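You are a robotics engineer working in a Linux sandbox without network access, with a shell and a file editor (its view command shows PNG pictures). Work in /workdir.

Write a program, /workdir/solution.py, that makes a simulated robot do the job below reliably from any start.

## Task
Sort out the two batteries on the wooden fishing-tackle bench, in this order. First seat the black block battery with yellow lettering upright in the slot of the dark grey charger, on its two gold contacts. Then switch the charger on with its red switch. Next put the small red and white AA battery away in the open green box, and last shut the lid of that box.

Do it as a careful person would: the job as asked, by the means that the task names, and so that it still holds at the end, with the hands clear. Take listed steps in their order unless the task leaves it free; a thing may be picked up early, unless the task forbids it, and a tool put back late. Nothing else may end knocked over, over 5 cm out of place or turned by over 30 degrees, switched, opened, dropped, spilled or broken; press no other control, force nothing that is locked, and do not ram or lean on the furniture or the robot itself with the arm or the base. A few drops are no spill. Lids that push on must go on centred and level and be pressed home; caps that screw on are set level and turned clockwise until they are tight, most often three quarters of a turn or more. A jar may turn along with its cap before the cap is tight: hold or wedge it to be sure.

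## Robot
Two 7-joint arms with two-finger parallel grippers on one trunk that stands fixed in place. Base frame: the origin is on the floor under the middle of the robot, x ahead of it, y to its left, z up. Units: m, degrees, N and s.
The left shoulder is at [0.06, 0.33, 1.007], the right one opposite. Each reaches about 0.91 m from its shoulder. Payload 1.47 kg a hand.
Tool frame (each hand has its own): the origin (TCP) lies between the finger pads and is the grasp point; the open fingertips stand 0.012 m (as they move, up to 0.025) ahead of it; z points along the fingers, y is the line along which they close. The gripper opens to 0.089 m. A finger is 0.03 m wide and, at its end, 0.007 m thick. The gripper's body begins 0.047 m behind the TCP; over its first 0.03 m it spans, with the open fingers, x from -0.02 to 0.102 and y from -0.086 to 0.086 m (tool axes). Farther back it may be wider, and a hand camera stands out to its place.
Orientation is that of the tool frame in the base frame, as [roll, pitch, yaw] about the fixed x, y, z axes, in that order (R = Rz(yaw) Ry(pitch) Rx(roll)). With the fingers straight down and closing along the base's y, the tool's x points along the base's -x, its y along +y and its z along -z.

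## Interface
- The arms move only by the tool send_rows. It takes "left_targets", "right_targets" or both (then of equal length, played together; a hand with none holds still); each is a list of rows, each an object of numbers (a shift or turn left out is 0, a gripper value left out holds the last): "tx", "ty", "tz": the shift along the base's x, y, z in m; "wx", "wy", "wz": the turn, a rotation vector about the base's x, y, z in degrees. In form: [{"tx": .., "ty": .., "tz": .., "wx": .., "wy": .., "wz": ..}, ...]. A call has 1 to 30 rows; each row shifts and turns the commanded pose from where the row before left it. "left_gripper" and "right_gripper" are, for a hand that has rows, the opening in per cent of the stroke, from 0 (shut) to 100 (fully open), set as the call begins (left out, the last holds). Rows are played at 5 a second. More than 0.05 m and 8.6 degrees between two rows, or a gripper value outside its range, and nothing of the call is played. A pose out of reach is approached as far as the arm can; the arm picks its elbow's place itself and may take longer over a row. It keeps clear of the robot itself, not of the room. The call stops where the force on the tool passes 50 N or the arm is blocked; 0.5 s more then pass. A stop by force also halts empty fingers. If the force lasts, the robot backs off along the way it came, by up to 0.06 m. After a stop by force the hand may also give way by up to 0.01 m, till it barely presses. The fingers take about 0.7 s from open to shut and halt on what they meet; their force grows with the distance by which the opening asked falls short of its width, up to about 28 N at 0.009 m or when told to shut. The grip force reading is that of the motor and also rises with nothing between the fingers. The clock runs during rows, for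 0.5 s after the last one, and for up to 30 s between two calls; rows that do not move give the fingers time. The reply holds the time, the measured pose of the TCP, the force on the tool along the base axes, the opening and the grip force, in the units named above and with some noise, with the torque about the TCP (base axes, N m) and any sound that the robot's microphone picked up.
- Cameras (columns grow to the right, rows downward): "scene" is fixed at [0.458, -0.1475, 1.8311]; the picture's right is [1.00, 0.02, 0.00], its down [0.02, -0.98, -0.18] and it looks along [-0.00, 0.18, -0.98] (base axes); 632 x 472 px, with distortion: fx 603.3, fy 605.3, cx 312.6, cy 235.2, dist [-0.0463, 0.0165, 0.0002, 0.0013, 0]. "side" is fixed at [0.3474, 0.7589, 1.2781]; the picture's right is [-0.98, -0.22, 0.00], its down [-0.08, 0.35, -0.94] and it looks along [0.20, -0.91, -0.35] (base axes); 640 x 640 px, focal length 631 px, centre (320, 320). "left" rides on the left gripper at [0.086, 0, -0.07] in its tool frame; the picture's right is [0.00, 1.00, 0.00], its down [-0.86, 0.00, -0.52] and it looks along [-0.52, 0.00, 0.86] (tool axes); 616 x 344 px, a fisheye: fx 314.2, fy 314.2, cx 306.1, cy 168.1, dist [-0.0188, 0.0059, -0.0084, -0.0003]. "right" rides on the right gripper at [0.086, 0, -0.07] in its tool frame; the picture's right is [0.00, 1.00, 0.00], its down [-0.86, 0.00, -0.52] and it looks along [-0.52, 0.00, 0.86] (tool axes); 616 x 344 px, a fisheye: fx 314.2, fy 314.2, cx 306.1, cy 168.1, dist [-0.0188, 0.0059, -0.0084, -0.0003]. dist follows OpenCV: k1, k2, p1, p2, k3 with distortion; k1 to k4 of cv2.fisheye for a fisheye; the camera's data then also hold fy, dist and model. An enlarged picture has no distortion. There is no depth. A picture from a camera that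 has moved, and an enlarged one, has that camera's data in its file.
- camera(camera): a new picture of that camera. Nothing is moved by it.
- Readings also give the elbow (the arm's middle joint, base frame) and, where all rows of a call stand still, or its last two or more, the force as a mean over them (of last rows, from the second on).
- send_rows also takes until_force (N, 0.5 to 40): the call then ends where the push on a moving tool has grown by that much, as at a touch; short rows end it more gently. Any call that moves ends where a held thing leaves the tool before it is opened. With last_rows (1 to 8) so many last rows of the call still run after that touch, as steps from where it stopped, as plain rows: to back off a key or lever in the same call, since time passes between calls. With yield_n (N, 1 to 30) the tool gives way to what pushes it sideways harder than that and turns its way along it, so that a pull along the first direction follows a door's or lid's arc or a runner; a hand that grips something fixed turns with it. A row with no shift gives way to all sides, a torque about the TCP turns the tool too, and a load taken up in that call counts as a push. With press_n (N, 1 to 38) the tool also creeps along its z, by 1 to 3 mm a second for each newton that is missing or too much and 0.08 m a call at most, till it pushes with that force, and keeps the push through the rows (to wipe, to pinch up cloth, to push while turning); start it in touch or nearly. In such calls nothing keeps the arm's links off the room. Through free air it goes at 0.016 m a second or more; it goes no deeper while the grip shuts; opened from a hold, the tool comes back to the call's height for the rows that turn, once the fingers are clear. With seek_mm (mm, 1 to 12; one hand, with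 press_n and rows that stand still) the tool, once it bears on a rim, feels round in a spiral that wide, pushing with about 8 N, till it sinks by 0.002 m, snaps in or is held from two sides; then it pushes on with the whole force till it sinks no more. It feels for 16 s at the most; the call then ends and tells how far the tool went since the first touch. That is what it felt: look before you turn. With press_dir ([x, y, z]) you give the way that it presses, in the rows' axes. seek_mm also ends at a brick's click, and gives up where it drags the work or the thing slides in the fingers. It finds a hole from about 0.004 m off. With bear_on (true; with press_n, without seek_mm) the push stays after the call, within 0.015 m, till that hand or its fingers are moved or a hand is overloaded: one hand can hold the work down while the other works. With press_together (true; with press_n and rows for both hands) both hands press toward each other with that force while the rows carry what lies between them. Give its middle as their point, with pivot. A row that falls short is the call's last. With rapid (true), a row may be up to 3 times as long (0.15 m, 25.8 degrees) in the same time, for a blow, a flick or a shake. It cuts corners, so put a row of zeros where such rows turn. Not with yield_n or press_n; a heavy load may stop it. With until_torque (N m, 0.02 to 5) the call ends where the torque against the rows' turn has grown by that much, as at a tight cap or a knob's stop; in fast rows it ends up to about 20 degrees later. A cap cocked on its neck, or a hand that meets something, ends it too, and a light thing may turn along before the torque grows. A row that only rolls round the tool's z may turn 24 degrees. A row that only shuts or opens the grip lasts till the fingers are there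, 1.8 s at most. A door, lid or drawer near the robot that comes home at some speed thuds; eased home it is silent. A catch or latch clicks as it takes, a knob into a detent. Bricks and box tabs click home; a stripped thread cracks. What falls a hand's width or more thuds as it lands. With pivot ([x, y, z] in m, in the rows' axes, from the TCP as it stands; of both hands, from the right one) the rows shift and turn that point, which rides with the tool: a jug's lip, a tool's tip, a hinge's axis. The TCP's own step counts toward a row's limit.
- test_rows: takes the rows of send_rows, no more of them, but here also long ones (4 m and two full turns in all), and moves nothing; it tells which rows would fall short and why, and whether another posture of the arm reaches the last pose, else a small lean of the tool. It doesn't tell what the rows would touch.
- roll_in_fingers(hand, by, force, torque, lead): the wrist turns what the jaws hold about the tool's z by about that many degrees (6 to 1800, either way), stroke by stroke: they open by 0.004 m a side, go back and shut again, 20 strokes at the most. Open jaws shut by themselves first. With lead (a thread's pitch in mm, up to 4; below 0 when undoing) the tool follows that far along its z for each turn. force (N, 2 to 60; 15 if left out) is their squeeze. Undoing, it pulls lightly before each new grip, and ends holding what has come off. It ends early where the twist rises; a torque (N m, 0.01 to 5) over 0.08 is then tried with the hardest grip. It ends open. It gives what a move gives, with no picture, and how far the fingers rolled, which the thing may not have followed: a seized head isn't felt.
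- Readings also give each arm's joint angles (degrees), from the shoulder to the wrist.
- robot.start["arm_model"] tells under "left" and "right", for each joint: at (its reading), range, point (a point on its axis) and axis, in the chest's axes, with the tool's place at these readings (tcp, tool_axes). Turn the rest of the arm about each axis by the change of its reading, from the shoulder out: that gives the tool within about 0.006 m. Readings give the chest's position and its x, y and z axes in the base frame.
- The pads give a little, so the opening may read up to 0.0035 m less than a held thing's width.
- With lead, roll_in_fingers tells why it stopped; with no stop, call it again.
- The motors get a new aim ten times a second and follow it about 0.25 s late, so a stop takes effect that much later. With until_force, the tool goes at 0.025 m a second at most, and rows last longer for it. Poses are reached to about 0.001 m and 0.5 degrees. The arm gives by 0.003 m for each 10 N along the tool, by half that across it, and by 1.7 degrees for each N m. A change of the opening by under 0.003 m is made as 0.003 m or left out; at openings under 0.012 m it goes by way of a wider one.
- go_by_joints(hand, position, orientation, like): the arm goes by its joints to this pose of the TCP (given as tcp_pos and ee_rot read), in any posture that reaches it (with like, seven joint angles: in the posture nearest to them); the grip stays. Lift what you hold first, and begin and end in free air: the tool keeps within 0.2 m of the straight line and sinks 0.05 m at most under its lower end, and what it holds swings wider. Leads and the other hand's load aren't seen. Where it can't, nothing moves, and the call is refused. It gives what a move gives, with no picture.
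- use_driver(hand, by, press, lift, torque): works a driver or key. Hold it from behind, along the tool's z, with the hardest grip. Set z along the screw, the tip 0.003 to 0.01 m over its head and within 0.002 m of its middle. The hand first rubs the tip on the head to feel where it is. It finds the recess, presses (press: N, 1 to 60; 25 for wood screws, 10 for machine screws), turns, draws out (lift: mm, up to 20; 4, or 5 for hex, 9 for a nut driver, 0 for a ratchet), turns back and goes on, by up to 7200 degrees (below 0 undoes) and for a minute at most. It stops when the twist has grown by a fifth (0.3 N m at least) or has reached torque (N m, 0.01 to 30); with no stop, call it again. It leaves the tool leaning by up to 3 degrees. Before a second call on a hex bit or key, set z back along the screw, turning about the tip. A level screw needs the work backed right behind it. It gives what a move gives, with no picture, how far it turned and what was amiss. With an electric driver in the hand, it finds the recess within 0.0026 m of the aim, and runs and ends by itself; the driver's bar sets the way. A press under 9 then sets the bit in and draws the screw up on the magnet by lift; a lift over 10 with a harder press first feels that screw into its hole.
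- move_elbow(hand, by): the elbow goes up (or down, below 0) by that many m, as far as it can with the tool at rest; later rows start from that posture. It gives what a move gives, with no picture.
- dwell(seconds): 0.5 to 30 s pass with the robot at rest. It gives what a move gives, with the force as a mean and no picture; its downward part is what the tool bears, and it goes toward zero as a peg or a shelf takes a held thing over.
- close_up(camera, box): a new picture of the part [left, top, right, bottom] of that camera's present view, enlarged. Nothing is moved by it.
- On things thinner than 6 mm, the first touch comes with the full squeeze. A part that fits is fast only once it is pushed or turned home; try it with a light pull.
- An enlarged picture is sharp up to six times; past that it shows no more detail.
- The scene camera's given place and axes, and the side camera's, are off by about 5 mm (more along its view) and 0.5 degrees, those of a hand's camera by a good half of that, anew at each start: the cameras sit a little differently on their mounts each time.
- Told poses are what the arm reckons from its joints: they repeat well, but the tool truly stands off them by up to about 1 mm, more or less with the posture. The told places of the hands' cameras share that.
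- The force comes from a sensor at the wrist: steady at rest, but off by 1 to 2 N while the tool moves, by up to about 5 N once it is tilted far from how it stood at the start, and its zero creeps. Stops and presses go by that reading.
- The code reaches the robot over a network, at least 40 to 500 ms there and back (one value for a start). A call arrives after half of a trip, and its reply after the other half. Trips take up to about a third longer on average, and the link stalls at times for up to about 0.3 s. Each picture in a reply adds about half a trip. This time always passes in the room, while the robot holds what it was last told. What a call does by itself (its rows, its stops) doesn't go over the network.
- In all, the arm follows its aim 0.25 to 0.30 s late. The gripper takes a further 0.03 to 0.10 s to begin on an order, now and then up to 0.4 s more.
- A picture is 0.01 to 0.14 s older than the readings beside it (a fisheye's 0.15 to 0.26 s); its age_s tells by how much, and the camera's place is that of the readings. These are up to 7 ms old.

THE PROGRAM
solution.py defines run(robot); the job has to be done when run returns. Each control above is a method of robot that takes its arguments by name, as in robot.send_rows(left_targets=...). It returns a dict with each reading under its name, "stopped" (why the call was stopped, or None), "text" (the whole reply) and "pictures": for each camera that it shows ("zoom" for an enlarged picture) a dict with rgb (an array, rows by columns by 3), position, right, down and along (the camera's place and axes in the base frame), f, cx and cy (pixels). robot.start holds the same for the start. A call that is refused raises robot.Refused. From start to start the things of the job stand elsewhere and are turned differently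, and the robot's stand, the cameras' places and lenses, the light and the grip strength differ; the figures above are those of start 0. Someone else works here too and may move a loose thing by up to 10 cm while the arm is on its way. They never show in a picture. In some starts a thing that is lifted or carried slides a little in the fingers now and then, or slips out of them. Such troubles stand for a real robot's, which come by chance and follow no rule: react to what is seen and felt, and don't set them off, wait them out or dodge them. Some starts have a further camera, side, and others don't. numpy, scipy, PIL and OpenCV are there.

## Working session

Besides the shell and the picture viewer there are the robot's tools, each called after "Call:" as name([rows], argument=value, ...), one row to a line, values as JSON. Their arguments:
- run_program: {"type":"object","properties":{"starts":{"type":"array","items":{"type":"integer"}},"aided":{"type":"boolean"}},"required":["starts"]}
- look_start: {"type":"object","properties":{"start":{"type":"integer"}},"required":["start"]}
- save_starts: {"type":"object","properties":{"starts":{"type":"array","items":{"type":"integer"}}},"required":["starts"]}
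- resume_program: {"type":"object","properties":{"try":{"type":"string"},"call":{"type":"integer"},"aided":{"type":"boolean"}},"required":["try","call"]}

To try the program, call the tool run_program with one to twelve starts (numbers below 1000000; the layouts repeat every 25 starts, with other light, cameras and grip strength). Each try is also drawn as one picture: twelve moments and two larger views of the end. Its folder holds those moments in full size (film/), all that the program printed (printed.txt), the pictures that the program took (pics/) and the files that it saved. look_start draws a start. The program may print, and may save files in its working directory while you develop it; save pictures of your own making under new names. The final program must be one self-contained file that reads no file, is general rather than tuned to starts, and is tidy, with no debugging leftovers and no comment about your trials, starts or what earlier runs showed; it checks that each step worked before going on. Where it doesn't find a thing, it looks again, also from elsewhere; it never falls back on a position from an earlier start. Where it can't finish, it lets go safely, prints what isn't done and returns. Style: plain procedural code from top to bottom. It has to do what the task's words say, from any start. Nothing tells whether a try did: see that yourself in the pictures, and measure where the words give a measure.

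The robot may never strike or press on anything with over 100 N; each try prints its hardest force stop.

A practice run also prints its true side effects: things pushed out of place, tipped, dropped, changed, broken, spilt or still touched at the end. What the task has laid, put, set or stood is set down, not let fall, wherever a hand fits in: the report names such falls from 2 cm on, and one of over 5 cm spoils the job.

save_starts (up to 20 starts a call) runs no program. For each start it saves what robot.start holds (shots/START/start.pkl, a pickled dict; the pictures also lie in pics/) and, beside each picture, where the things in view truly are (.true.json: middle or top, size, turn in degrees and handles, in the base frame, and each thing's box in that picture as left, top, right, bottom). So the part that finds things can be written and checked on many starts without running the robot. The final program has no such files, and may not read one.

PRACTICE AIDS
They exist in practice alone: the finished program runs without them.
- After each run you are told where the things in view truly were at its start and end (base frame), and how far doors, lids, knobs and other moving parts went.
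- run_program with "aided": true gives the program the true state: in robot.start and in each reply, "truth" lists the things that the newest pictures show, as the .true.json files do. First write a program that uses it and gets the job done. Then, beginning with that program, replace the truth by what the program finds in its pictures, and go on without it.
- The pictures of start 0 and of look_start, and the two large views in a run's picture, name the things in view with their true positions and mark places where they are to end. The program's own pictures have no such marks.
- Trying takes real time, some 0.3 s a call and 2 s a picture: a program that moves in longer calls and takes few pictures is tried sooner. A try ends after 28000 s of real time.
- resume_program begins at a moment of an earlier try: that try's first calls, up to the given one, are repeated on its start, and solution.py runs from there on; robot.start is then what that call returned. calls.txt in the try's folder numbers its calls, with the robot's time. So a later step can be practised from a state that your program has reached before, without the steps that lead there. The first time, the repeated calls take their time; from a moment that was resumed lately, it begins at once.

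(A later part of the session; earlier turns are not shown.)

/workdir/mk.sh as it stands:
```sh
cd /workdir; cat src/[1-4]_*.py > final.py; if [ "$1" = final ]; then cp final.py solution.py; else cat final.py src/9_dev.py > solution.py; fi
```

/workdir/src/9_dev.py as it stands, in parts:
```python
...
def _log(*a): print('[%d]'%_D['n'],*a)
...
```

View /tmp/m23024.png

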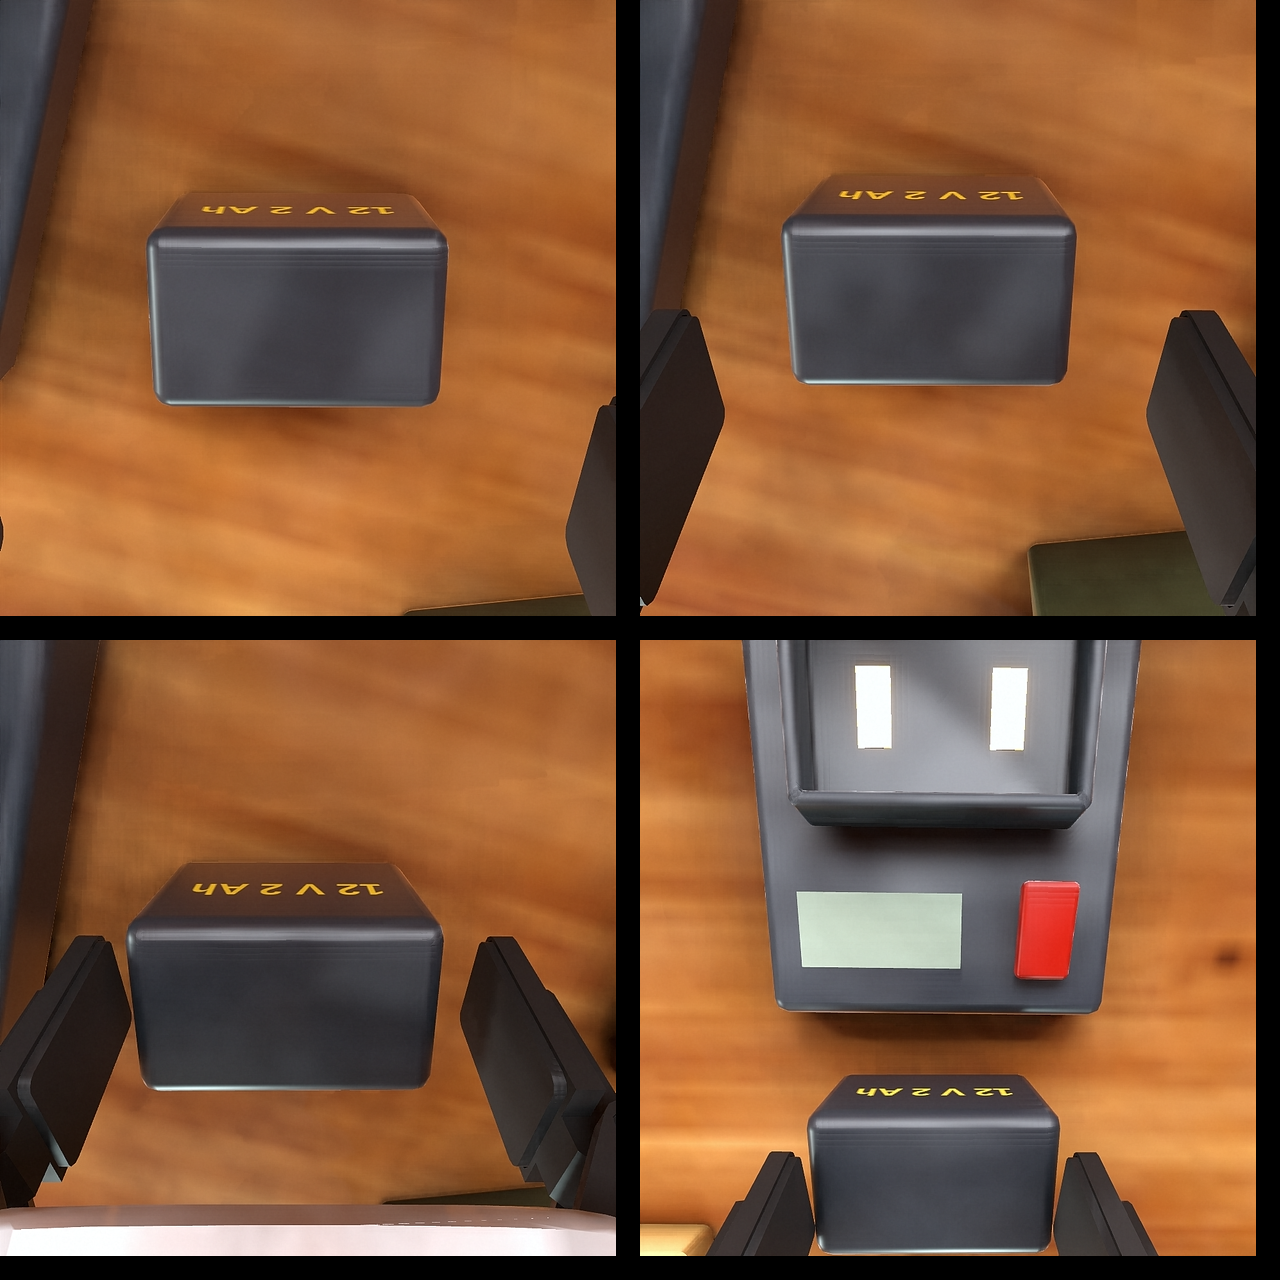

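```bash
cd /workdir && cat src/1_shapes.py src/3_plan.py
```

```text
"""Seat the block battery in the charger, switch it on, put the AA cell in the box, shut the lid.

Every thing is a set of rounded boxes. The same boxes are fitted to the pictures, tell what hides
what, and keep the hands clear. A pose is a 4x4 matrix; a thing's origin is the middle of its
underside (the charger's lies under the middle of its slot).
"""
import itertools

import cv2
import numpy as np
from scipy import ndimage
from scipy.spatial.transform import Rotation

BENCH = 0.8
AREA = ((0.34, 0.95), (-0.45, 0.5))
BLOCK_SIZE = np.array([0.07, 0.045, 0.05])
CELL_SIZE = np.array([0.05, 0.0142, 0.0142])
SLOT_FLOOR, SLOT_RIM = 0.032, 0.048
ROCKER = np.array([-0.062, -0.035, 0.035])
BOX_FLOOR = 0.008
HINGE = np.array([0.0, 0.062, 0.058])
LID_LENGTH, LID_THICKNESS, LID_OPEN = 0.124, 0.008, 100.0
FULLY_OPEN = 0.0887
HANDS = ("left", "right")
BATTERIES = ("block", "cell")


# ---------------------------------------------------------------- geometry

def frame(position=(0, 0, 0), turn=(0, 0, 0)):
    """Poses from positions and rotation vectors in degrees; both may be arrays."""
    position, turn = np.broadcast_arrays(np.asarray(position, float), np.asarray(turn, float))
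    pose = np.zeros(position.shape[:-1] + (4, 4))
    rotation = Rotation.from_rotvec(np.radians(turn).reshape(-1, 3)).as_matrix()
    pose[..., :3, :3] = rotation.reshape(position.shape[:-1] + (3, 3))
    pose[..., :3, 3] = position
    pose[..., 3, 3] = 1
    return pose


def carry_points(pose, points):
    return np.asarray(points) @ np.swapaxes(pose[..., :3, :3], -1, -2) + pose[..., None, :3, 3]


def point_of(pose, point):
    return pose[..., :3, :3] @ np.asarray(point, float) + pose[..., :3, 3]


def shifted(pose, by):
    return frame(by) @ pose


def turn_between(a, b):
    """The rotation vector, in degrees about the base axes, that takes a to b."""
    return Rotation.from_matrix(b[..., :3, :3] @ np.swapaxes(a[..., :3, :3], -1, -2)).as_rotvec(degrees=True)


def gap(a, b):
    return np.linalg.norm(a[..., :3, 3] - b[..., :3, 3], axis=-1)


def part(middle, size, colour=None, rounding=0.0, within=np.eye(4)):
    return {"pose": within @ frame(middle), "half": np.asarray(size) / 2, "colour": colour, "rounding": rounding}


def placed(parts, pose):
    return [dict(p, pose=pose @ p["pose"]) for p in parts]


def lid_frame(angle):
    """The lid in the box's frame: it reaches from the hinge along -y, with its outside towards +z."""
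    return frame(HINGE, (-angle, 0, 0))


def shape(name, lid=LID_OPEN):
    """The parts of a thing in its own frame. Those without a colour are not fitted to pictures."""
    if name == "block":
        return [part((0, 0, BLOCK_SIZE[2] / 2), BLOCK_SIZE, "grey", 0.0045)]
    if name == "cell":
        return [part((0, 0, CELL_SIZE[2] / 2), CELL_SIZE, "cell", 0.006)]
    if name == "charger":
        return [part((-0.025, 0, 0.015), (0.13, 0.12, 0.03), "casing", 0.003),
                part((0, 0, 0.039), (0.061, 0.086, 0.018), "slot"),
                part(ROCKER, (0.03, 0.018, 0.008), "red", 0.002),
                part((-0.062, 0.02, 0.0305), (0.024, 0.055, 0.0002), "display"),
                part((0, 0.02, 0.0315), (0.02, 0.01, 0.0002), "contact"),
                part((0, -0.02, 0.0315), (0.02, 0.01, 0.0002), "contact")]
    if name == "box":
        top = lid_frame(lid)
        return [part((0, 0, 0.025), (0.12, 0.12, 0.05), "green", 0.002),
                part((0, -LID_LENGTH / 2, -LID_THICKNESS / 2), (0.124, LID_LENGTH, LID_THICKNESS), "green", 0.002, top),
                part((0, -0.097, 0.026), (0.021, 0.021, 0.014), "gold", 0.006, top)]
    return [part((0, 0, 0.18), (0.17, 0.17, 0.36), None, 0.08)]


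def fingertip(width):
    """How far the fingertips stand ahead of the TCP at this opening."""
    return -0.03 + np.sqrt(0.055 ** 2 - (width / 2 - 0.009) ** 2)


def hand_shape(width):
    """The parts of a hand in the tool's frame; the first two are its pads."""
    finger = ((0.0035, 0.017, (0.03, 0.007, 0.034)), (0.01, 0.027, (0.032, 0.006, 0.028)),
              (0.013, 0.047, (0.026, 0.026, 0.026)), (0.025, 0.075, (0.016, 0.046, 0.036)))
    parts = [part((0, side * (width / 2 + out), fingertip(width) - back), size)
             for out, back, size in finger for side in (-1, 1)]
    return parts + [part((0, 0, -0.07), (0.054, 0.104, 0.048)), part((0, 0, -0.135), (0.076, 0.104, 0.09)),
                    part((-0.044, 0, -0.102), (0.026, 0.04, 0.042)), part((0.06, 0, -0.108), (0.05, 0.012, 0.04)),
                    part((0.091, 0, -0.079), (0.036, 0.026, 0.04))]


def solids(name, pose, lid=LID_OPEN):
    """The parts that a hand can meet and that hide things: like the shape, but the box is hollow."""
    parts = shape(name, lid)
    if name == "box":
        parts[:1] = [part((0, 0.057, 0.025), (0.12, 0.006, 0.05), "green", 0, frame(turn=(0, 0, turn)))
                     for turn in (0, 90, 180, 270)]
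    return placed(parts, pose)


def obstacles(job, without=()):
    return [box for name, pose in job["things"].items() if name not in without
            for box in solids(name, pose, job["lid"])]


# ---------------------------------------------------------------- planning

DOWN = frame(turn=(180, 0, 0))
ON_SIDE = frame((0, BLOCK_SIZE[2] / 2, BLOCK_SIZE[1] / 2), (90, 0, 0))
UPSIDE_DOWN = frame((0, 0, BLOCK_SIZE[2]), (0, 180, 0))
ENOUGH, AMPLE = 0.03, 0.011


def heading(job, hand, position):
    way = position - job["arms"][hand]["points"][0]
    return np.degrees(np.arctan2(way[..., 1], way[..., 0]))


def to_coordinates(job, hand, pose):
    """A tool pose as place, lean and turn, the turn counted so that it never passes the wrist's stop."""
    axis = np.cross([0, 0, -1], pose[..., :3, 2])
    sine = np.linalg.norm(axis, axis=-1, keepdims=True) + 1e-9
    lean = axis / sine * np.degrees(np.arctan2(sine, -pose[..., 2:3, 2]))
    upright = frame(turn=-lean) @ pose
    ahead = heading(job, hand, pose[..., :3, 3])
    yaw = ahead + (np.degrees(np.arctan2(upright[..., 1, 0], upright[..., 0, 0])) - ahead + 180) % 360 - 180
    return np.concatenate([pose[..., :3, 3], lean[..., :2], yaw[..., None]], -1)


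def from_coordinates(c):
    c = np.asarray(c, float)
    zero = np.zeros_like(c[..., :1])
    lean, turn = np.concatenate([c[..., 3:5], zero], -1), np.concatenate([zero, zero, c[..., 5:]], -1)
    return frame(c[..., :3], lean) @ frame(turn=turn) @ DOWN


def interpolate(job, hand, poses, step=0.03, turn=7.0):
    """Poses along the way through these, at most a step and a turn apart, without the first."""
    stations, between = to_coordinates(job, hand, np.array(poses)), []
    for a, b in zip(stations, stations[1:]):
        count = max(np.linalg.norm(b[:3] - a[:3]) / step, np.linalg.norm(b[3:] - a[3:]) / turn)
        between += list(np.linspace(a, b, int(count) + 2)[1:])
    return from_coordinates(between)


def read_arm(start, hand):
    model, chest = start["arm_model"][hand], np.array(start["chest position"])
    tool = frame(chest + model["tcp"])
    tool[:3, :3] = np.array(model["tool_axes"]).T
    axes = np.array(model["axis"])
    return {"at": np.array(model["at"]), "range": np.array(model["range"]), "points": chest + model["point"],
            "axes": axes / np.linalg.norm(axes, axis=1, keepdims=True), "tool": tool}


def arm_at(arm, joints):
    """The tool's pose and each joint's place and axis, for many sets of joint angles."""
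    pose, points, axes = np.tile(np.eye(4), (len(joints), 1, 1)), [], []
    for point, axis, angle in zip(arm["points"], arm["axes"], (joints - arm["at"]).T):
        points.append(point_of(pose, point))
        axes.append(pose[:, :3, :3] @ axis)
        pose = pose @ frame(point, angle[:, None] * axis) @ frame(-point)
    return pose @ arm["tool"], np.stack(points, 1), np.stack(axes, 1)


def solve_arm(job, hand, poses):
    """Elbow-up joint angles for many tool poses, and whether each is reached with room to spare."""
    arm = job["arms"][hand]
    ahead = heading(job, hand, poses[:, :3, 3])
    joints = np.tile([0.0, 10, 0, 90, 0, 70, 0], (len(poses), 1))
    joints[:, 0] = ahead * np.sign(arm["axes"][0, 2])
    joints[:, 6] = (to_coordinates(job, hand, poses)[:, 5] - ahead) * np.sign(arm["axes"][6, 2])
    for _ in range(14):
        tool, points, axes = arm_at(arm, joints)
        miss = np.hstack([poses[:, :3, 3] - tool[:, :3, 3], 0.3 * np.radians(turn_between(tool, poses))])
        jacobian = np.concatenate([np.cross(axes, tool[:, None, :3, 3] - points), 0.3 * axes], -1)
        jacobian[:, 2] = 0
        normal = np.swapaxes(jacobian, 1, 2) @ jacobian + 2e-4 * np.eye(6)
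        change = np.degrees(jacobian @ np.linalg.solve(normal, miss[..., None]))[..., 0]
        joints += change / np.maximum(1, np.abs(change).max(1, keepdims=True) / 25)
    inside = np.all((joints > arm["range"][:, 0] + 12) & (joints < arm["range"][:, 1] - 12), 1)
    easy = (joints[:, 3] > 38) & (np.abs(joints[:, 4]) < 100) & (joints[:, 5] > 8) & (joints[:, 5] < 140)
    return joints, inside & easy & (np.linalg.norm(miss, axis=1) < 0.002)


def surface_points(parts, spacing=0.012):
    clouds = []
    for box in parts:
        ticks = [np.linspace(-h, h, int(2 * h / spacing) + 2) for h in box["half"]]
        points = np.stack(np.meshgrid(*ticks), -1).reshape(-1, 3)
        clouds.append(carry_points(box["pose"], points[np.any(np.isclose(np.abs(points), box["half"]), 1)]))
    return np.vstack(clouds)


def distance_to(boxes, points):
    flat = np.ascontiguousarray(points.reshape(-1, 3).T, dtype=np.float32)
    distance = np.full(flat.shape[1], np.inf, np.float32)
    for box in boxes:
        inverse = np.linalg.inv(box["pose"]).astype(np.float32)
        over = np.abs(inverse[:3, :3] @ flat + inverse[:3, 3:]) - np.float32(box["half"] - box["rounding"])[:, None]
        outside = np.sqrt(np.sum(np.maximum(over, 0) ** 2, 0))
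        distance = np.minimum(distance, outside + np.minimum(over.max(0), 0) - box["rounding"])
    return distance.reshape(points.shape[:-1])


def clearance(job, hand, poses, width, boxes, held=()):
    """For each tool pose, the room left around hand, load and forearm; -1 where it is out of reach."""
    flat = poses.reshape(-1, 4, 4)
    joints, reached = solve_arm(job, hand, flat)
    room = np.full(len(flat), -1.0)
    if reached.any():
        _, points, axes = arm_at(job["arms"][hand], joints[reached])
        forearm = axes[:, 4] * np.sign(np.sum(axes[:, 4] * (points[:, 3] - points[:, 5]), 1, keepdims=True))
        links = points[:, 5:6] + np.linspace(0, 0.33, 12)[:, None] * forearm[:, None]
        wrist = carry_points(flat[reached], [(0, 0, z) for z in (-0.19, -0.22, -0.25, -0.28)])
        cloud = surface_points(hand_shape(width) + list(held))
        body = carry_points(flat[reached], cloud[cloud[:, 2] < -0.06])
        room[reached] = np.min([distance_to(boxes, carry_points(flat[reached], cloud)).min(1),
                                distance_to(boxes, links).min(1) - 0.065, distance_to(boxes, wrist).min(1) - 0.045,
                                body[..., 2].min(1) - BENCH - 0.025], 0)
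    return np.minimum(room, ENOUGH).reshape(poses.shape[:-2])


def awkwardness(job, hand, poses):
    """A small cost, in metres of clearance, for a stretched arm and a bent or twisted wrist."""
    joints, _ = solve_arm(job, hand, poses.reshape(-1, 4, 4))
    elbow, roll, bend, twist = joints[:, 3:].T
    cost = 3 * ramp(elbow, 72, 38) + (roll / 100) ** 2 + ramp(bend, 30, 8) + (twist / 160) ** 2
    return 0.002 * cost.reshape(poses.shape[:-2])


def route(job, hand, start, goal, width, boxes, held=()):
    """The shortest clear way between two tool poses; a load is kept low. None if there is none."""
    ends = clearance(job, hand, np.array([start, goal]), width, boxes, held)
    a, b = to_coordinates(job, hand, np.array([start, goal]))
    across = np.cross(b[:3] - a[:3], [0, 0, 1])
    across /= np.linalg.norm(across) + 1e-9
    ways = [[a, b]]
    for height, aside, (first, second), turn in itertools.product(
            np.arange(min(a[2], b[2]), 1.16, 0.035), (0, -0.06, 0.06, -0.12, 0.12, -0.18, 0.18),
            ((0, 1), (0.25, 0.75), (0.4, 1), (0, 0.6)), ((0, 1), (0, 0), (1, 1), (0.5, 0.5))):
        stops = [np.concatenate([a[:3] + share * (b[:3] - a[:3]) + aside * across, a[3:] + t * (b[3:] - a[3:])])
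                 for share, t in zip((first, second), turn)]
        for stop in stops:
            stop[2] = height
        ways.append([a, *stops, b])

    def cost(way):
        way = np.array(way)
        lengths = np.linalg.norm(np.diff(way * [1, 1, 1, 0.001, 0.001, 0.001], axis=0), axis=1)
        return lengths @ (1 + (25 if held else 0) * ((way[1:, 2] + way[:-1, 2]) / 2 - min(a[2], b[2])))

    ways.sort(key=cost)
    best, best_margin = None, -0.015
    for first in range(0, len(ways), 24):
        paths = [interpolate(job, hand, from_coordinates(way), 0.025, 12) for way in ways[first:first + 24]]
        poses = np.concatenate(paths)
        wanted = np.minimum(np.where(ends[0] < -0.5, 0.022, ends[0]) - 0.002 + 0.2 * gap(poses, start),
                            ends[1] - 0.002 + 0.2 * gap(poses, goal))
        margins = clearance(job, hand, poses, width, boxes, held) - np.minimum(wanted, 0.022)
        margins[gap(poses, start) < 0.01] = 0
        for way, margin in zip(ways[first:], np.split(margins, np.cumsum([len(p) for p in paths])[:-1])):
            if margin.min() >= 0:
                return list(from_coordinates(way))[1:]
            if margin.min() > best_margin:
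                best, best_margin = list(from_coordinates(way))[1:], margin.min()
        if best is not None and first >= 480:
            break
    return best


def grasp(yaw, tilt, across, lowest, back):
    """A tool pose in a thing's frame: leaning about the closing line, with the fingers' lowest corner at a height."""
    angle = np.radians(tilt)
    height = lowest + fingertip(across) * np.cos(angle) + 0.015 * abs(np.sin(angle))
    return frame(turn=(0, 0, yaw)) @ frame((-back, 0, height), (0, -tilt, 0)) @ DOWN


def grasps(name):
    """The ways to take a thing: tool pose in its frame, width held, openings to take and leave it, and a cost."""
    ways = []
    if name == "block":
        tilts = (-40, -30, -15, 15, 25, 30, 35, 40, 45, 55, 65)
        centred = itertools.product((0, 90, 180, 270), (0, *tilts), [0])
        near_an_end = itertools.product((0, 180), tilts, [0.014])
        for_righting = [(90, 62, 0), (270, 62, 0), (90, -28, 0.016), (270, -28, 0.016)]
        for yaw, tilt, shift in (*centred, *near_an_end, *for_righting):
            across = BLOCK_SIZE[0 if yaw % 180 else 1]
            back = 0.008 * np.sin(np.radians(tilt)) + shift * np.sign(tilt)
            opening = min(across + 0.024, FULLY_OPEN)
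            ways.append({"pose": grasp(yaw, tilt, across, 0.021, back), "across": across, "take": opening,
                         "leave": opening, "cost": 0.0001 * abs(tilt - 33) + 0.3 * shift})
    else:
        for yaw, tilt in itertools.product((0, 180), (-20, -10, 0, 10, 20, 30)):
            angle = np.radians(tilt)
            back = 0.025 * np.sin(angle) - np.sign(tilt) * np.interp(abs(tilt), (10, 20, 30), (0, 0.007, 0.009))
            ways.append({"pose": grasp(yaw, tilt, CELL_SIZE[1], 0.002, back), "across": CELL_SIZE[1],
                         "take": 0.034, "leave": 0.024, "cost": 0.00025 * abs(tilt)})
    return ways


def backed_off(poses, distance, slant):
    """Tool poses moved away from the work: straight up (slant 0) or back along the fingers (slant 1)."""
    way = np.array([0, 0, 1 - slant]) - slant * poses[..., :3, 2]
    return shifted(poses, distance * way / way[..., 2:])


def access(job, hand, name, poses, boxes, purpose):
    """For each pose of a thing and each grasp: the clearance on the way in, its merit, and the best slant."""
    ways, slants = grasps(name), (0, 1) if purpose == "take" else (0,)
    tools = np.asarray(poses)[:, None] @ np.array([way["pose"] for way in ways])
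    rooms = np.zeros((len(slants),) + tools.shape[:2])
    for opening in {way[purpose] for way in ways}:
        which = np.array([way[purpose] == opening for way in ways])
        for i, slant in enumerate(slants):
            line = np.array([backed_off(tools[:, which], d, slant) for d in (0, 0.025, 0.05, 0.08)])
            rooms[i][:, which] = clearance(job, hand, line, opening, boxes).min(0)
    room = rooms.max(0)
    merit = np.minimum(room, 0.02) - awkwardness(job, hand, tools) - [way["cost"] for way in ways]
    return room, np.where(room > 0.003, merit, -1), np.array(slants)[rooms.argmax(0)]


def plan_transfer(job, name, pose, goals, around_goal):
    """The best way for one hand to bring a thing from this pose to one of the goals, or None."""
    best = None
    for hand in HANDS:
        room, merit, slant = (v[0] for v in access(job, hand, name, [pose], obstacles(job, [name]), "take"))
        if merit.max() < -0.5:
            continue
        goal_room, goal_merit, _ = access(job, hand, name, goals, around_goal, "leave")
        total = merit + goal_merit
        goal, way = np.unravel_index(total.argmax(), total.shape)
        if total.max() > -0.5 and (best is None or total.max() > best["merit"]):
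            best = dict(grasps(name)[way], hand=hand, goal=goals[goal], slant=slant[way], merit=total.max(),
                        room=min(room[way], goal_room[goal, way]))
    return best


def free_places(job, name, near):
    """Some places on the bare bench, apart from one another, where a thing can be stood; the handiest first."""
    places, wood = job["bare"]
    free = np.minimum(wood + 0.03, distance_to(obstacles(job, [name]), places + (0, 0, 0.03)))
    handy = np.linalg.norm(places[:, :2] - (0.54, 0.03), axis=1)
    order = np.argsort(handy + 0.3 * np.linalg.norm(places - near, axis=1) - 3 * np.minimum(free, 0.12))
    chosen = []
    for place in places[order][free[order] > 0.075]:
        if len(chosen) < 6 and all(np.linalg.norm(place - other) >= 0.05 for other in chosen):
            chosen.append(place)
    return chosen


def plan_delivery(job, name, goals, around_goal):
    """A transfer straight to a goal if there is room for it, else to a free spot from where there is.

    What is in its holder already sits badly there, and is always stood on the bench first.
    """
    pose, boxes = job["things"][name], obstacles(job, [name])
    best = None if name in job["stowed"] else plan_transfer(job, name, pose, goals, around_goal)
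    best = best and dict(best, final=True)
    if best and best["room"] >= AMPLE:
        return best
    onward = [access(job, hand, name, goals, around_goal, "leave")[0].max(0) for hand in HANDS]
    for place in free_places(job, name, pose[:3, 3]):
        spots = frame(place, [(0, 0, yaw) for yaw in range(0, 360, 20)])
        later = np.max([np.minimum(access(job, hand, name, spots, boxes, "take")[0], room).max(1)
                        for hand, room in zip(HANDS, onward)], 0)
        good = later > max(0.003, min(later.max() - 0.002, 0.02))
        plan = good.any() and plan_transfer(job, name, pose, spots[good], boxes)
        if plan and (not best or min(plan["room"], later.max()) > best["room"] + 0.003):
            best = dict(plan, final=False, room=min(plan["room"], later.max()))
        if best and best["room"] >= AMPLE:
            break
    return best


def slot_poses(job):
    return job["things"]["charger"] @ frame((0, 0, SLOT_FLOOR), [(0, 0, 90), (0, 0, -90)])


def box_poses(job):
    return job["things"]["box"] @ np.array([frame((0, y, BOX_FLOOR), (0, 0, yaw))
                                            for y in (0, -0.015) for yaw in range(0, 360, 15)])


def tip_at(tool, point):
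    """The tool pose, turned like this one, that puts the lowest edge of the shut fingertips on a point."""
    corners = carry_points(tool, [(x, y, fingertip(0)) for x in (-0.014, 0.014) for y in (-0.007, 0.007)])
    lowest = corners[:, 2].min()
    middle = corners[corners[:, 2] < lowest + 0.002].mean(0)
    return shifted(tool, np.asarray(point) - (middle[0], middle[1], lowest))


def best_of(options, what):
    merit, *choice = max(options, key=lambda option: option[0])
    if merit <= -1:
        raise RuntimeError(f"{what} is out of reach")
    return choice


def plan_side_view(job):
    """For a block on its side: a hand, its pose for seeing one face, and the block's pose if that is its top."""
    pose, options = job["things"]["block"], []
    for hand, guess, lean in itertools.product(HANDS, (pose, pose @ UPSIDE_DOWN), (0, 15)):
        outward = np.degrees(np.arctan2(guess[1, 2], guess[0, 2]))
        tool = frame(point_of(guess, (0, 0, 0.07)), (0, 0, outward)) @ frame((0, 0, 0.09), (0, -lean, 0)) @ DOWN
        room = clearance(job, hand, tool, FULLY_OPEN, obstacles(job))
        options.append((room - awkwardness(job, hand, tool) if room > 0.01 else -1, hand, tool, guess))
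    return best_of(options, "the fallen block")


def plan_rocker(job):
    """The hand, and its pose in the charger's frame, for touching the raised end of the rocker."""
    options = []
    for hand, yaw, lean in itertools.product(HANDS, (-90, 90), (20, 25, 30, 35)):
        tool = tip_at(frame(turn=(0, -lean, 0)) @ frame(turn=(0, 0, yaw)) @ DOWN, ROCKER + (0.0085, 0, 0.0055))
        line = shifted(job["things"]["charger"] @ tool, [(0, 0, up) for up in (-0.004, 0.03, 0.06)])
        room = clearance(job, hand, line, 0, obstacles(job, ["charger"])).min()
        merit = min(room, 0.012) - awkwardness(job, hand, line).max() - 0.0001 * abs(lean - 25)
        options.append((merit if room > 0.003 else -1, hand, tool))
    return best_of(options, "the switch")


CAGE = 0.05


def cage_pose(angle, offset, yaw, forward, sideways):
    """A tool pose in the box's frame with the lid's edge between the fingers, resting on the front one."""
    lean = forward * ramp(angle, 80, 30)
    tool = frame(turn=(lean, 0, 0)) @ frame(turn=(0, sideways, 0)) @ frame(turn=(0, 0, yaw)) @ DOWN
    front = -np.sign(tool[1, 1]) * CAGE / 2
    tip = min((point_of(tool, (x, front, fingertip(CAGE))) for x in (0, -0.015, 0.015)), key=lambda p: round(p[2], 4))
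    a, b = np.radians(min(angle, 60)), np.radians(lean)
    under_rear_finger = CAGE * (np.sin(b) + np.cos(b) * np.tan(a)) - LID_THICKNESS / np.cos(a) - 0.003
    depth = min(0.017, under_rear_finger, LID_LENGTH * np.sin(a) - 0.004)
    edge = point_of(lid_frame(angle), (offset, -LID_LENGTH, -LID_THICKNESS))
    target = edge + depth * np.array([0, np.tan(b), -1])
    tip[0] = point_of(tool, (0, 0, fingertip(CAGE)))[0]
    return shifted(tool, target - tip)


def plan_lid(job):
    """The hand, and its poses in the box's frame, for taking the lid's edge and lowering it."""
    box, options = job["things"]["box"], []
    angles = [LID_OPEN - 9, *range(85, 0, -5)]
    holds = itertools.product((-0.036, 0.036), (0, 180), (20, 10, 0, -10), (0, -15, 15, -30, 30))
    for offset, yaw, forward, sideways in holds:
        arc = np.array([cage_pose(angle, offset, yaw, forward, sideways) for angle in angles])
        line = box @ np.concatenate([[shifted(arc[0], (0, 0, 0.04))], arc[::3], arc[-1:]])
        knob = solids("box", box, 30)[-1:]
        past_knob = distance_to(knob, carry_points(box @ cage_pose(30, offset, yaw, forward, sideways),
                                                   surface_points(hand_shape(CAGE)))).min()
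        for hand in HANDS:
            room = clearance(job, hand, line, CAGE, obstacles(job, ["box", "cell"])).min()
            merit = min(room, 0.025) + min(past_knob, 0.008) + 0.0003 * forward - 0.0002 * abs(sideways)
            options.append((merit - awkwardness(job, hand, line).max() if room > 0.008 else -1, hand, arc))
    return best_of(options, "the lid")
```

```bash
cd /workdir && cp solution.py final_v3.py && rm -rf src_v3 && cp -r src src_v3 && sh mk.sh && cat >> solution.py <<'E'
VERBOSE=True
ATTEMPTS=2
_c3=call
def call(job,control,**k):
    r=_c3(job,control,**k)
    if r.get('stopped'): _log('STOP',r['stopped'],'rows',len(k.get('left_targets') or k.get('right_targets')))
    return r
E
echo ok
```

```text
ok
```

Call:
run_program(starts=[23024], aided=true)

```text
start 23024: the program ran to its end; ended at 235 s after 107 calls; force stops 0; side effects: none; picture: runs/018_start23024/film.png
truly, at the start (base frame, m): sounder battery middle [0.737, 0.018, 0.825], turned 107.0 degrees; battery charger bay top [0.77, 0.15, 0.832], turned -90.0 degrees; battery charger switch middle [0.708, 0.115, 0.835], turned to -10.0 degrees (shut -10.0, open 10.0); aa battery middle [0.421, 0.115, 0.807], turned -165.0 degrees; lure box middle [0.6, -0.129, 0.825], turned 23.0 degrees; lure box lid middle [0.572, -0.063, 0.92], turned to 100.0 degrees (shut 0.0, open 100.0); spoon lure middle [0.495, 0.297, 0.811], turned -90.0 degrees; spoon lure middle [0.499, 0.346, 0.811], turned -77.0 degrees; lure tray middle [0.51, 0.38, 0.812], turned -90.0 degrees; wobbler lure middle [0.513, 0.395, 0.816], turned -86.0 degrees; wobbler lure middle [0.503, 0.437, 0.816], turned -79.0 degrees; oil lantern middle [0.64, -0.38, 0.977], turned -90.0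 degrees; oil lantern globe middle [0.638, -0.38, 0.929], slid to -0.0 (shut 0.0, open 0.04)
truly, at the end (base frame, m): sounder battery middle [0.769, 0.148, 0.857], turned 90.0 degrees; battery charger bay top [0.77, 0.15, 0.832], turned -90.0 degrees; battery charger switch middle [0.708, 0.115, 0.835], turned to 10.0 degrees (shut -10.0, open 10.0); aa battery middle [0.608, -0.142, 0.815], turned 113.0 degrees; lure box middle [0.6, -0.129, 0.825], turned 23.0 degrees; lure box lid middle [0.6, -0.13, 0.857], turned to -0.0 degrees (shut 0.0, open 100.0); spoon lure middle [0.499, 0.346, 0.811], turned -77.0 degrees; wobbler lure middle [0.513, 0.395, 0.816], turned -86.0 degrees; wobbler lure middle [0.503, 0.437, 0.816], turned -79.0 degrees; spoon lure middle [0.495, 0.297, 0.811], turned -90.0 degrees; lure tray middle [0.51, 0.38, 0.812], turned -90.0 degrees; wobbler lure middle [0.504, 0.475, 0.816], turned -85.0 degrees; oil lantern middle [0.64, -0.38, 0.977], turned -90.0 degrees; oil lantern globe middle [0.638, -0.38, 0.929], slid to -0.0 (shut 0.0, open 0.04); oil lantern wick dial middle [0.571, -0.38, 0.832], turned to 0.0 degrees (shut 0.0, open 90.0)
truly, parts that move: battery charger switch turns from -10 (shut) to 10 (open) degrees: -10 at the start, -10 to 10 on the way, 10 at the end; lure box lid turns from 0 (shut) to 100 (open) degrees: 100 at the start, -0 to 100 on the way, -0 at the end; oil lantern globe slides from 0 (shut) to 40 (open) mm: -0 at the start, -0 to -0 on the way, -0 at the end; oil lantern wick dial turns from 0 (shut) to 90 (open) degrees: 0 at the start, 0 to 0 on the way, 0 at the end; kitchen scale tare button slides from 0 (shut) to 2 (open) mm: -0 at the start, -0 to -0 on the way, -0 at the end; dynamo lamp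 crank turns from 0 (shut) to 360 (open) degrees: 0 at the start, 0 to 0 on the way, 0 at the end; dynamo lamp switch turns from -10 (shut) to 10 (open) degrees: -10 at the start, -10 to -10 on the way, -10 at the end
All done.
cpu 25
```

```bash
cd /workdir && grep -n "" runs/018_start23024/log.txt | sed -n '20,75p' | cut -c1-220; cat > solution.py <<'E'
import numpy as np
def show(tag,r):
    print(tag,r['clock'],r['left_tcp_pos'],r['left_ee_rot'],'F',r['left_contact_force'],'w',r['left_width'],r.get('left_joint angles'),r.get('stopped'))
def run(robot):
    show('start',robot.start); print(robot.start['text'][:900])
    for i in range(4):
        r=robot.send_rows(left_targets=[{'tz':-0.0036}]*5+[{'tz':0.0}]*2,until_force=3); show('down',r)
        if i==0: print(r['text'][:900])
        r=robot.send_rows(left_targets=[{'tz':0.0}]*3); show('still',r)
        dz=robot.start['left_tcp_pos'][2]-r['left_tcp_pos'][2]
        r=robot.send_rows(left_targets=[{'tz':dz/2}]*2+[{'tz':0.0}]*2); show('up',r)
E
```

```text
20:[17] look l block 0.99 err [-2.3 -1.6] -0.2 
21:[18]    l [0.7327, 0.0159, 0.8829] F [-0.2, -0.1, 0.2] w 0.0888    t=41.5 [23.9, 55.9, 8.6, 50.3, -19.5, 64.6, 51.9]
22:[19] look l block 0.98 err [-1.6 -2.5] -0.2 
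23:[20]    l [0.7334, 0.015, 0.8416] F [-0.3, -0.2, 0.0] w 0.0888    t=44.8 [24.0, 58.0, 8.0, 53.1, -19.9, 59.7, 53.1]
24:[21] look l block 0.65 err [-1.4 -0.6] -0.1 
25:[22]    l [0.7333, 0.0152, 0.8421] F [-0.6, -0.2, 0.4] w 0.07    t=46.9 [24.0, 57.9, 7.9, 53.3, -19.9, 59.6, 53.1]
26:[23]    l [0.7338, 0.0151, 0.8769] F [0.1, -0.2, -2.6] w 0.07    t=49.2 [24.2, 56.4, 8.1, 50.3, -19.2, 63.9, 52.0]
27:[24] lifted t=49.2 27.6
28:[25]    l [0.6307, 0.1504, 0.895] F [-0.2, 0.0, -2.9] w 0.07    t=53.0 [6.4, 19.8, 13.3, 108.6, -14.9, 38.5, 29.0]
29:[26] look l charger 1.00 err [-3.7 -2.5] -0.5 
30:[27]    l [0.7639, 0.147, 0.9144] F [-0.3, 0.1, -2.9] w 0.07    t=56.6 [8.6, 44.9, 11.4, 65.8, -14.6, 55.7, 22.1]
31:[28]    l [0.7643, 0.1474, 0.9148] F [-0.1, 0.1, -2.9] w 0.07    t=57.9 [8.7, 45.7, 11.5, 64.0, -14.4, 57.4, 21.7]
32:[30]    l [0.7642, 0.1473, 0.8823] F [-0.4, 0.0, -2.9] w 0.07    t=61.0 [8.7, 46.6, 10.9, 68.0, -15.0, 51.9, 22.6]
33:[31]    l [0.7643, 0.148, 0.8742] F [-0.8, 0.1, -1.2] w 0.07   TOUCH t=63.6 [8.6, 47.1, 10.8, 68.5, -15.0, 51.0, 22.6]
34:[31] STOP stopped in row 10 (left hand): the force on the tool changed by as much as was asked; the commanded pose now lies on the row's line, as far along as the tool got rows 16
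35:[31] lower -0.0005
36:[32]    l [0.7643, 0.148, 0.8741] F [-0.1, -0.2, -0.3] w 0.0884    t=65.4 [8.6, 47.2, 10.8, 68.4, -15.0, 51.0, 22.6]
37:[33]    l [0.7643, 0.1477, 0.9446] F [-0.4, 0.1, 0.2] w 0.0884    t=67.7 [9.1, 44.4, 11.3, 61.6, -13.6, 60.5, 21.0]
38:[34] contacts False [0.0, 0.0, 0.0]
39:[35]    l [0.7643, 0.1478, 0.9444] F [-0.2, 0.0, 0.2] w 0.0    t=70.1 [9.0, 44.4, 11.3, 61.6, -13.6, 60.5, 20.6]
40:[36]    l [0.7737, 0.1469, 0.9389] F [-0.2, 0.0, 0.1] w 0.0    t=71.5 [9.4, 47.4, 11.1, 57.4, -13.7, 61.7, 20.2]
41:[37]    l [0.7734, 0.147, 0.9082] F [-0.2, -0.1, -0.1] w 0.0   TOUCH t=75.8 [9.3, 48.1, 10.7, 61.1, -14.0, 57.3, 20.8]
42:[37] STOP stopped in row 18 (left hand): the force on the tool changed by as much as was asked; the commanded pose now lies on the row's line, as far along as the tool got rows 23
43:[38]    l [0.7733, 0.147, 0.9082] F [-0.3, 0.0, 0.6] w 0.0   TOUCH t=77.7 [9.3, 48.1, 10.7, 61.1, -13.9, 57.3, 20.8]
44:[38] STOP stopped in row 7 (left hand): the force on the tool changed by as much as was asked; the commanded pose now lies on the row's line, as far along as the tool got rows 10
45:[38] press height -0.0009 sunk 0.0000
46:[39]    l [0.7737, 0.148, 0.9595] F [-0.3, -0.1, 0.0] w 0.0    t=80.0 [9.8, 47.3, 10.8, 54.1, -13.1, 64.9, 19.5]
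47:[40]    l [0.7732, 0.1477, 0.9988] F [-0.5, -0.2, -0.1] w 0.0    t=82.0 [10.8, 48.6, 10.6, 45.3, -12.7, 72.2, 18.5]
48:[42]    l [0.2701, 0.3602, 1.1303] F [0.0, 0.1, 0.1] w 0.0    t=87.0 [-5.1, -48.9, -1.4, 128.5, -1.2, 100.5, -6.2]
49:[43]    l [0.2703, 0.3601, 1.1303] F [-0.2, -0.3, 0.1] w 0.0888    t=89.2 [-5.1, -48.8, -1.4, 128.5, -1.2, 100.5, -6.1]
50:[44] find scene charger () [0.87] err [-1.7  0.1] 0.0 lid 100.0
51:[44] find scene box () [0.93, 0.62] err [-2.8  2.9] -0.2 lid 100.0
52:[45] find scene cell [0.92] 0.98 err [-1.4 -0.4] -0.6 ['block']
53:[46]    l [0.6783, 0.1501, 0.9284] F [-0.4, -0.2, 0.0] w 0.0888    t=96.5 [3.0, 20.1, 15.3, 108.9, -31.9, 25.7, 42.0]
54:[47] look l charger 1.00 err [-2.9 -0.7] 0.1 
55:[48]    l [0.6784, 0.1502, 0.9282] F [-0.3, -0.2, -0.1] w 0.0    t=99.3 [3.0, 20.1, 15.3, 108.9, -31.9, 25.7, 42.0]
56:[49]    l [0.7095, 0.114, 0.916] F [-0.5, 0.0, -0.2] w 0.0    t=103.0 [-4.9, 33.4, 30.9, 92.2, -39.1, 40.0, -45.4]
57:[50]    l [0.7096, 0.1145, 0.8947] F [-0.1, -0.1, 0.3] w 0.0    t=104.9 [-4.2, 34.9, 29.5, 93.2, -40.7, 37.7, -43.8]
58:[51]    l [0.7099, 0.1143, 0.8632] F [-0.7, -0.2, 0.9] w 0.0   TOUCH t=109.3 [-3.8, 37.7, 28.5, 94.0, -44.7, 34.6, -40.2]
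59:[51] STOP stopped in row 19 (left hand): the force on the tool changed by as much as was asked; the commanded pose now lies on the row's line, as far along as the tool got rows 23
60:[52]    l [0.7105, 0.1144, 0.86] F [-1.2, 1.2, 5.5] w 0.0  click  t=111.9 [-3.4, 37.9, 27.9, 94.2, -45.4, 33.8, -39.3]
61:[52] press height -0.0054 sunk 0.0032
62:[53]    l [0.7096, 0.1143, 0.9108] F [-0.4, -0.1, -0.1] w 0.0    t=114.2 [-5.1, 33.9, 31.2, 92.4, -40.4, 39.8, -44.3]
63:[54]    l [0.7094, 0.1145, 0.9149] F [-0.2, -0.4, -0.1] w 0.0    t=115.4 [-5.5, 33.4, 31.5, 92.8, -40.1, 39.4, -44.4]
64:[55]    l [0.6793, 0.1138, 0.9551] F [0.0, -0.1, 0.0] w 0.0    t=116.9 [-8.4, 25.5, 34.8, 97.9, -35.2, 41.8, -46.4]
65:[56]    l [0.6794, 0.1138, 0.9553] F [0.0, -0.1, -0.1] w 0.0888    t=119.2 [-8.4, 25.5, 34.8, 97.8, -35.2, 41.8, -46.4]
66:[57]    l [0.6773, 0.1494, 0.9306] F [-0.6, -0.2, -0.1] w 0.0888    t=122.9 [3.2, 19.8, 15.3, 108.9, -31.8, 26.1, 42.0]
67:[58] look l charger 0.99 err [-2.7 -1.3] 0.1 
68:[59]    l [0.677, 0.149, 0.9709] F [-0.3, -0.4, 0.0] w 0.0888    t=125.5 [2.0, 16.7, 17.4, 106.7, -27.3, 31.1, 37.6]
69:[61]    l [0.2694, 0.3599, 1.1298] F [0.1, -0.2, 0.2] w 0.0888    t=129.8 [-6.7, -49.0, -0.8, 128.6, -0.5, 100.6, -7.4]
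70:[62] find scene charger () [0.85] err [-2.  -0.4] -0.1 lid 100.0
71:[62] find scene box () [0.93, 0.62] err [-2.9  3. ] -0.2 lid 100.0
72:[63] find scene cell [0.92] 0.98 err [-1.4 -0.4] -0.6 ['block']
73:[63] take cell right final room 0.016 w 0.0142 slant 0 [ 0.42  0.11  0.83 -0.   -0.   14.4 ] -> [  0.6   -0.14   0.83  -0.     0.   -67.19] err [-1.4 -0.4] -0.6
74:[64]    r [0.2697, -0.3597, 1.1299] F [0.1, -0.4, 0.0] w 0.034    t=136.0 [0.7, -49.5, -4.4, 128.8, -3.3, 100.4, -2.7]
75:[65]    r [0.4199, 0.114, 0.9069] F [0.0, 0.3, 0.1] w 0.034    t=140.5 [21.6, 26.6, 35.1, 96.9, -16.7, 62.1, 47.5]
```

Call:
resume_program(try="017_start23024", call=27)

```text
start 23024: the program ran to its end; ended at 76 s after 12 calls; force stops 0; side effects: pack is still touched; picture: runs/019_start23024/film.png
truly, at the start (base frame, m): sounder battery middle [0.737, 0.018, 0.825], turned 107.0 degrees; battery charger bay top [0.77, 0.15, 0.832], turned -90.0 degrees; battery charger switch middle [0.708, 0.115, 0.835], turned to -10.0 degrees (shut -10.0, open 10.0); aa battery middle [0.421, 0.115, 0.807], turned -165.0 degrees; lure box middle [0.6, -0.129, 0.825], turned 23.0 degrees; lure box lid middle [0.572, -0.063, 0.92], turned to 100.0 degrees (shut 0.0, open 100.0); spoon lure middle [0.495, 0.297, 0.811], turned -90.0 degrees; spoon lure middle [0.499, 0.346, 0.811], turned -77.0 degrees; lure tray middle [0.51, 0.38, 0.812], turned -90.0 degrees; wobbler lure middle [0.513, 0.395, 0.816], turned -86.0 degrees; wobbler lure middle [0.503, 0.437, 0.816], turned -79.0 degrees; oil lantern middle [0.64, -0.38, 0.977], turned -90.0 degrees; oil lantern globe middle [0.638, -0.38, 0.929], slid to -0.0 (shut 0.0, open 0.04)
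truly, at the end (base frame, m): sounder battery middle [0.772, 0.147, 0.873], turned 89.0 degrees; battery charger bay top [0.77, 0.15, 0.832], turned -90.0 degrees; battery charger switch middle [0.708, 0.115, 0.835], turned to -10.0 degrees (shut -10.0, open 10.0); aa battery middle [0.421, 0.115, 0.807], turned -165.0 degrees; lure box middle [0.6, -0.129, 0.825], turned 23.0 degrees; lure box lid middle [0.572, -0.063, 0.92], turned to 100.0 degrees (shut 0.0, open 100.0); battery charger middle [0.745, 0.15, 0.824], turned -90.0 degrees; battery charger cord middle [0.921, 0.102, 0.817]; battery charger plug middle [0.987, 0.05, 0.92], turned -90.0 degrees; dynamo lamp crank middle [0.8, 0.409, 0.844], turned to 0.0 degrees (shut 0.0, open 360.0); tackle bench sixth drawer middle [0.61, 0.125, 0.664], slid to 0.0 (shut 0.0, open 0.394); spoon lure middle [0.495, 0.297, 0.811], turned -90.0 degrees; spoon lure middle [0.499, 0.346, 0.811], turned -77.0 degrees; kitchen scale middle [0.83, -0.18, 0.809], turned -90.0 degrees; dynamo lamp switch middle [0.8, 0.5, 0.935], turned to -10.0 degrees (shut -10.0, open 10.0); dynamo lamp middle [0.794, 0.5, 0.865], turned -90.0 degrees
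truly, parts that move: battery charger switch turns from -10 (shut) to 10 (open) degrees: -10 at the start, -10 to -10 on the way, -10 at the end; lure box lid turns from 0 (shut) to 100 (open) degrees: 100 at the start, 100 to 100 on the way, 100 at the end; oil lantern globe slides from 0 (shut) to 40 (open) mm: -0 at the start, -0 to -0 on the way, -0 at the end; oil lantern wick dial turns from 0 (shut) to 90 (open) degrees: 0 at the start, 0 to 0 on the way, 0 at the end; kitchen scale tare button slides from 0 (shut) to 2 (open) mm: -0 at the start, -0 to -0 on the way, -0 at the end; tackle bench sixth drawer slides from 0 (shut) to 394 (open) mm: 0 at the start, 0 to 0 on the way, 0 at the end; dynamo lamp crank turns from 0 (shut) to 360 (open) degrees: 0 at the start, 0 to 0 on the way, 0 at the end; tackle bench seventh drawer slides from 0 (shut) to 394 (open) mm: 0 at the start, 0 to 0 on the way, 0 at the end
int angles: [8.3, 46.2, 11.6, 66.3, -14.8, 54.2, 22.0]
left_elbow: [0.3029, 0.2838, 1.173]
right_tcp_pos: [0.27, -0.3601, 1.1301]
right_ee_rot: [179.8, -0.2, 0.0]
right_contact_force: [0.2, -0.3, -0.1]
right_mean force: [0.12, -0.24, -0.08]
right_wrist_torque: [0.04, 0.03, 0.0]
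right_width: 0.0888
right_grip_force: 0.0
right_joint angles: [0.6, -49.4, -4.2, 128.7, -3.5, 100.4, -2.8]
right_elbow: [-0.128, -0.3362, 1.237]
left joints allow a turn about the tool's z of: [210.0, -170.0]
chest position: [0.0001, 0.0002, 1.0071]
chest axes: [[1.0, 0.0, 0.0], [0.0, 1.0, 0.0], [0.0, 0.0, 1.0]]
still 60.5 [0.7649, 0.1476, 0.8978] [179.8, -15.1, -0.6] F [-0.5, 0.0, 0.2] w 0.07 [8.3, 46.1, 11.6, 66.4, -14.8, 54.1, 22.0] None
up 62.0 [0.7645, 0.1474, 0.912] [180.0, -15.0, -0.6] F [-0.4, -0.3, -3.1] w 0.07 [8.5, 45.6, 11.6, 64.9, -14.6, 56.3, 21.7] None
down 63.9 [0.7651, 0.1475, 0.8978] [179.9, -15.0, -0.6] F [-0.5, -0.1, -1.7] w 0.07 [8.5, 46.2, 11.4, 66.1, -14.7, 54.3, 22.0] stopped in row 7 (left hand): the force on the tool changed by as much as was asked; the commanded pose now lies on the row's line, as far along as the tool got
still 65.2 [0.7652, 0.1475, 0.8978] [179.9, -15.0, -0.6] F [-0.7, -0.1, -2.2] w 0.07 [8.5, 46.3, 11.4, 66.0, -14.7, 54.4, 21.9] None
up 66.6 [0.765, 0.1475, 0.9135] [180.0, -15.0, -0.6] F [-0.6, 0.0, -3.1] w 0.07 [8.6, 45.6, 11.5, 64.6, -14.5, 56.5, 21.6] None
down 68.5 [0.766, 0.1472, 0.8976] [180.0, -15.0, -0.6] F [-0.3, 0.2, -1.9] w 0.07 [8.6, 46.5, 11.3, 65.7, -14.6, 54.5, 21.9] stopped in row 6 (left hand): the force on the tool changed by as much as was asked; the commanded pose now lies on the row's line, as far along as the tool got
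still 69.8 [0.7661, 0.1471, 0.8976] [180.0, -15.0, -0.6] F [-0.3, -0.1, -2.5] w 0.07 [8.6, 46.5, 11.3, 65.6, -14.7, 54.6, 21.9] None
up 71.2 [0.7655, 0.1469, 0.9144] [180.0, -15.0, -0.6] F [-0.2, -0.4, -3.1] w 0.07 [8.8, 45.7, 11.4, 64.2, -14.3, 56.7, 21.6] None
down 73.4 [0.7663, 0.1473, 0.8975] [179.7, -15.0, -0.5] F [-0.4, 0.1, -2.0] w 0.07 [8.6, 46.5, 11.2, 65.7, -14.4, 54.4, 21.7] stopped in row 7 (left hand): the force on the tool changed by as much as was asked; the commanded pose now lies on the row's line, as far along as the tool got
still 74.6 [0.7665, 0.1471, 0.8975] [179.7, -15.0, -0.5] F [0.0, -0.1, -2.5] w 0.07 [8.6, 46.5, 11.2, 65.6, -14.4, 54.4, 21.7] None
up 76.1 [0.7658, 0.1468, 0.9135] [179.8, -15.0, -0.6] F [-0.5, -0.2, -3.3] w 0.07 [8.7, 45.7, 11.3, 64.4, -14.1, 56.5, 21.4] None
```

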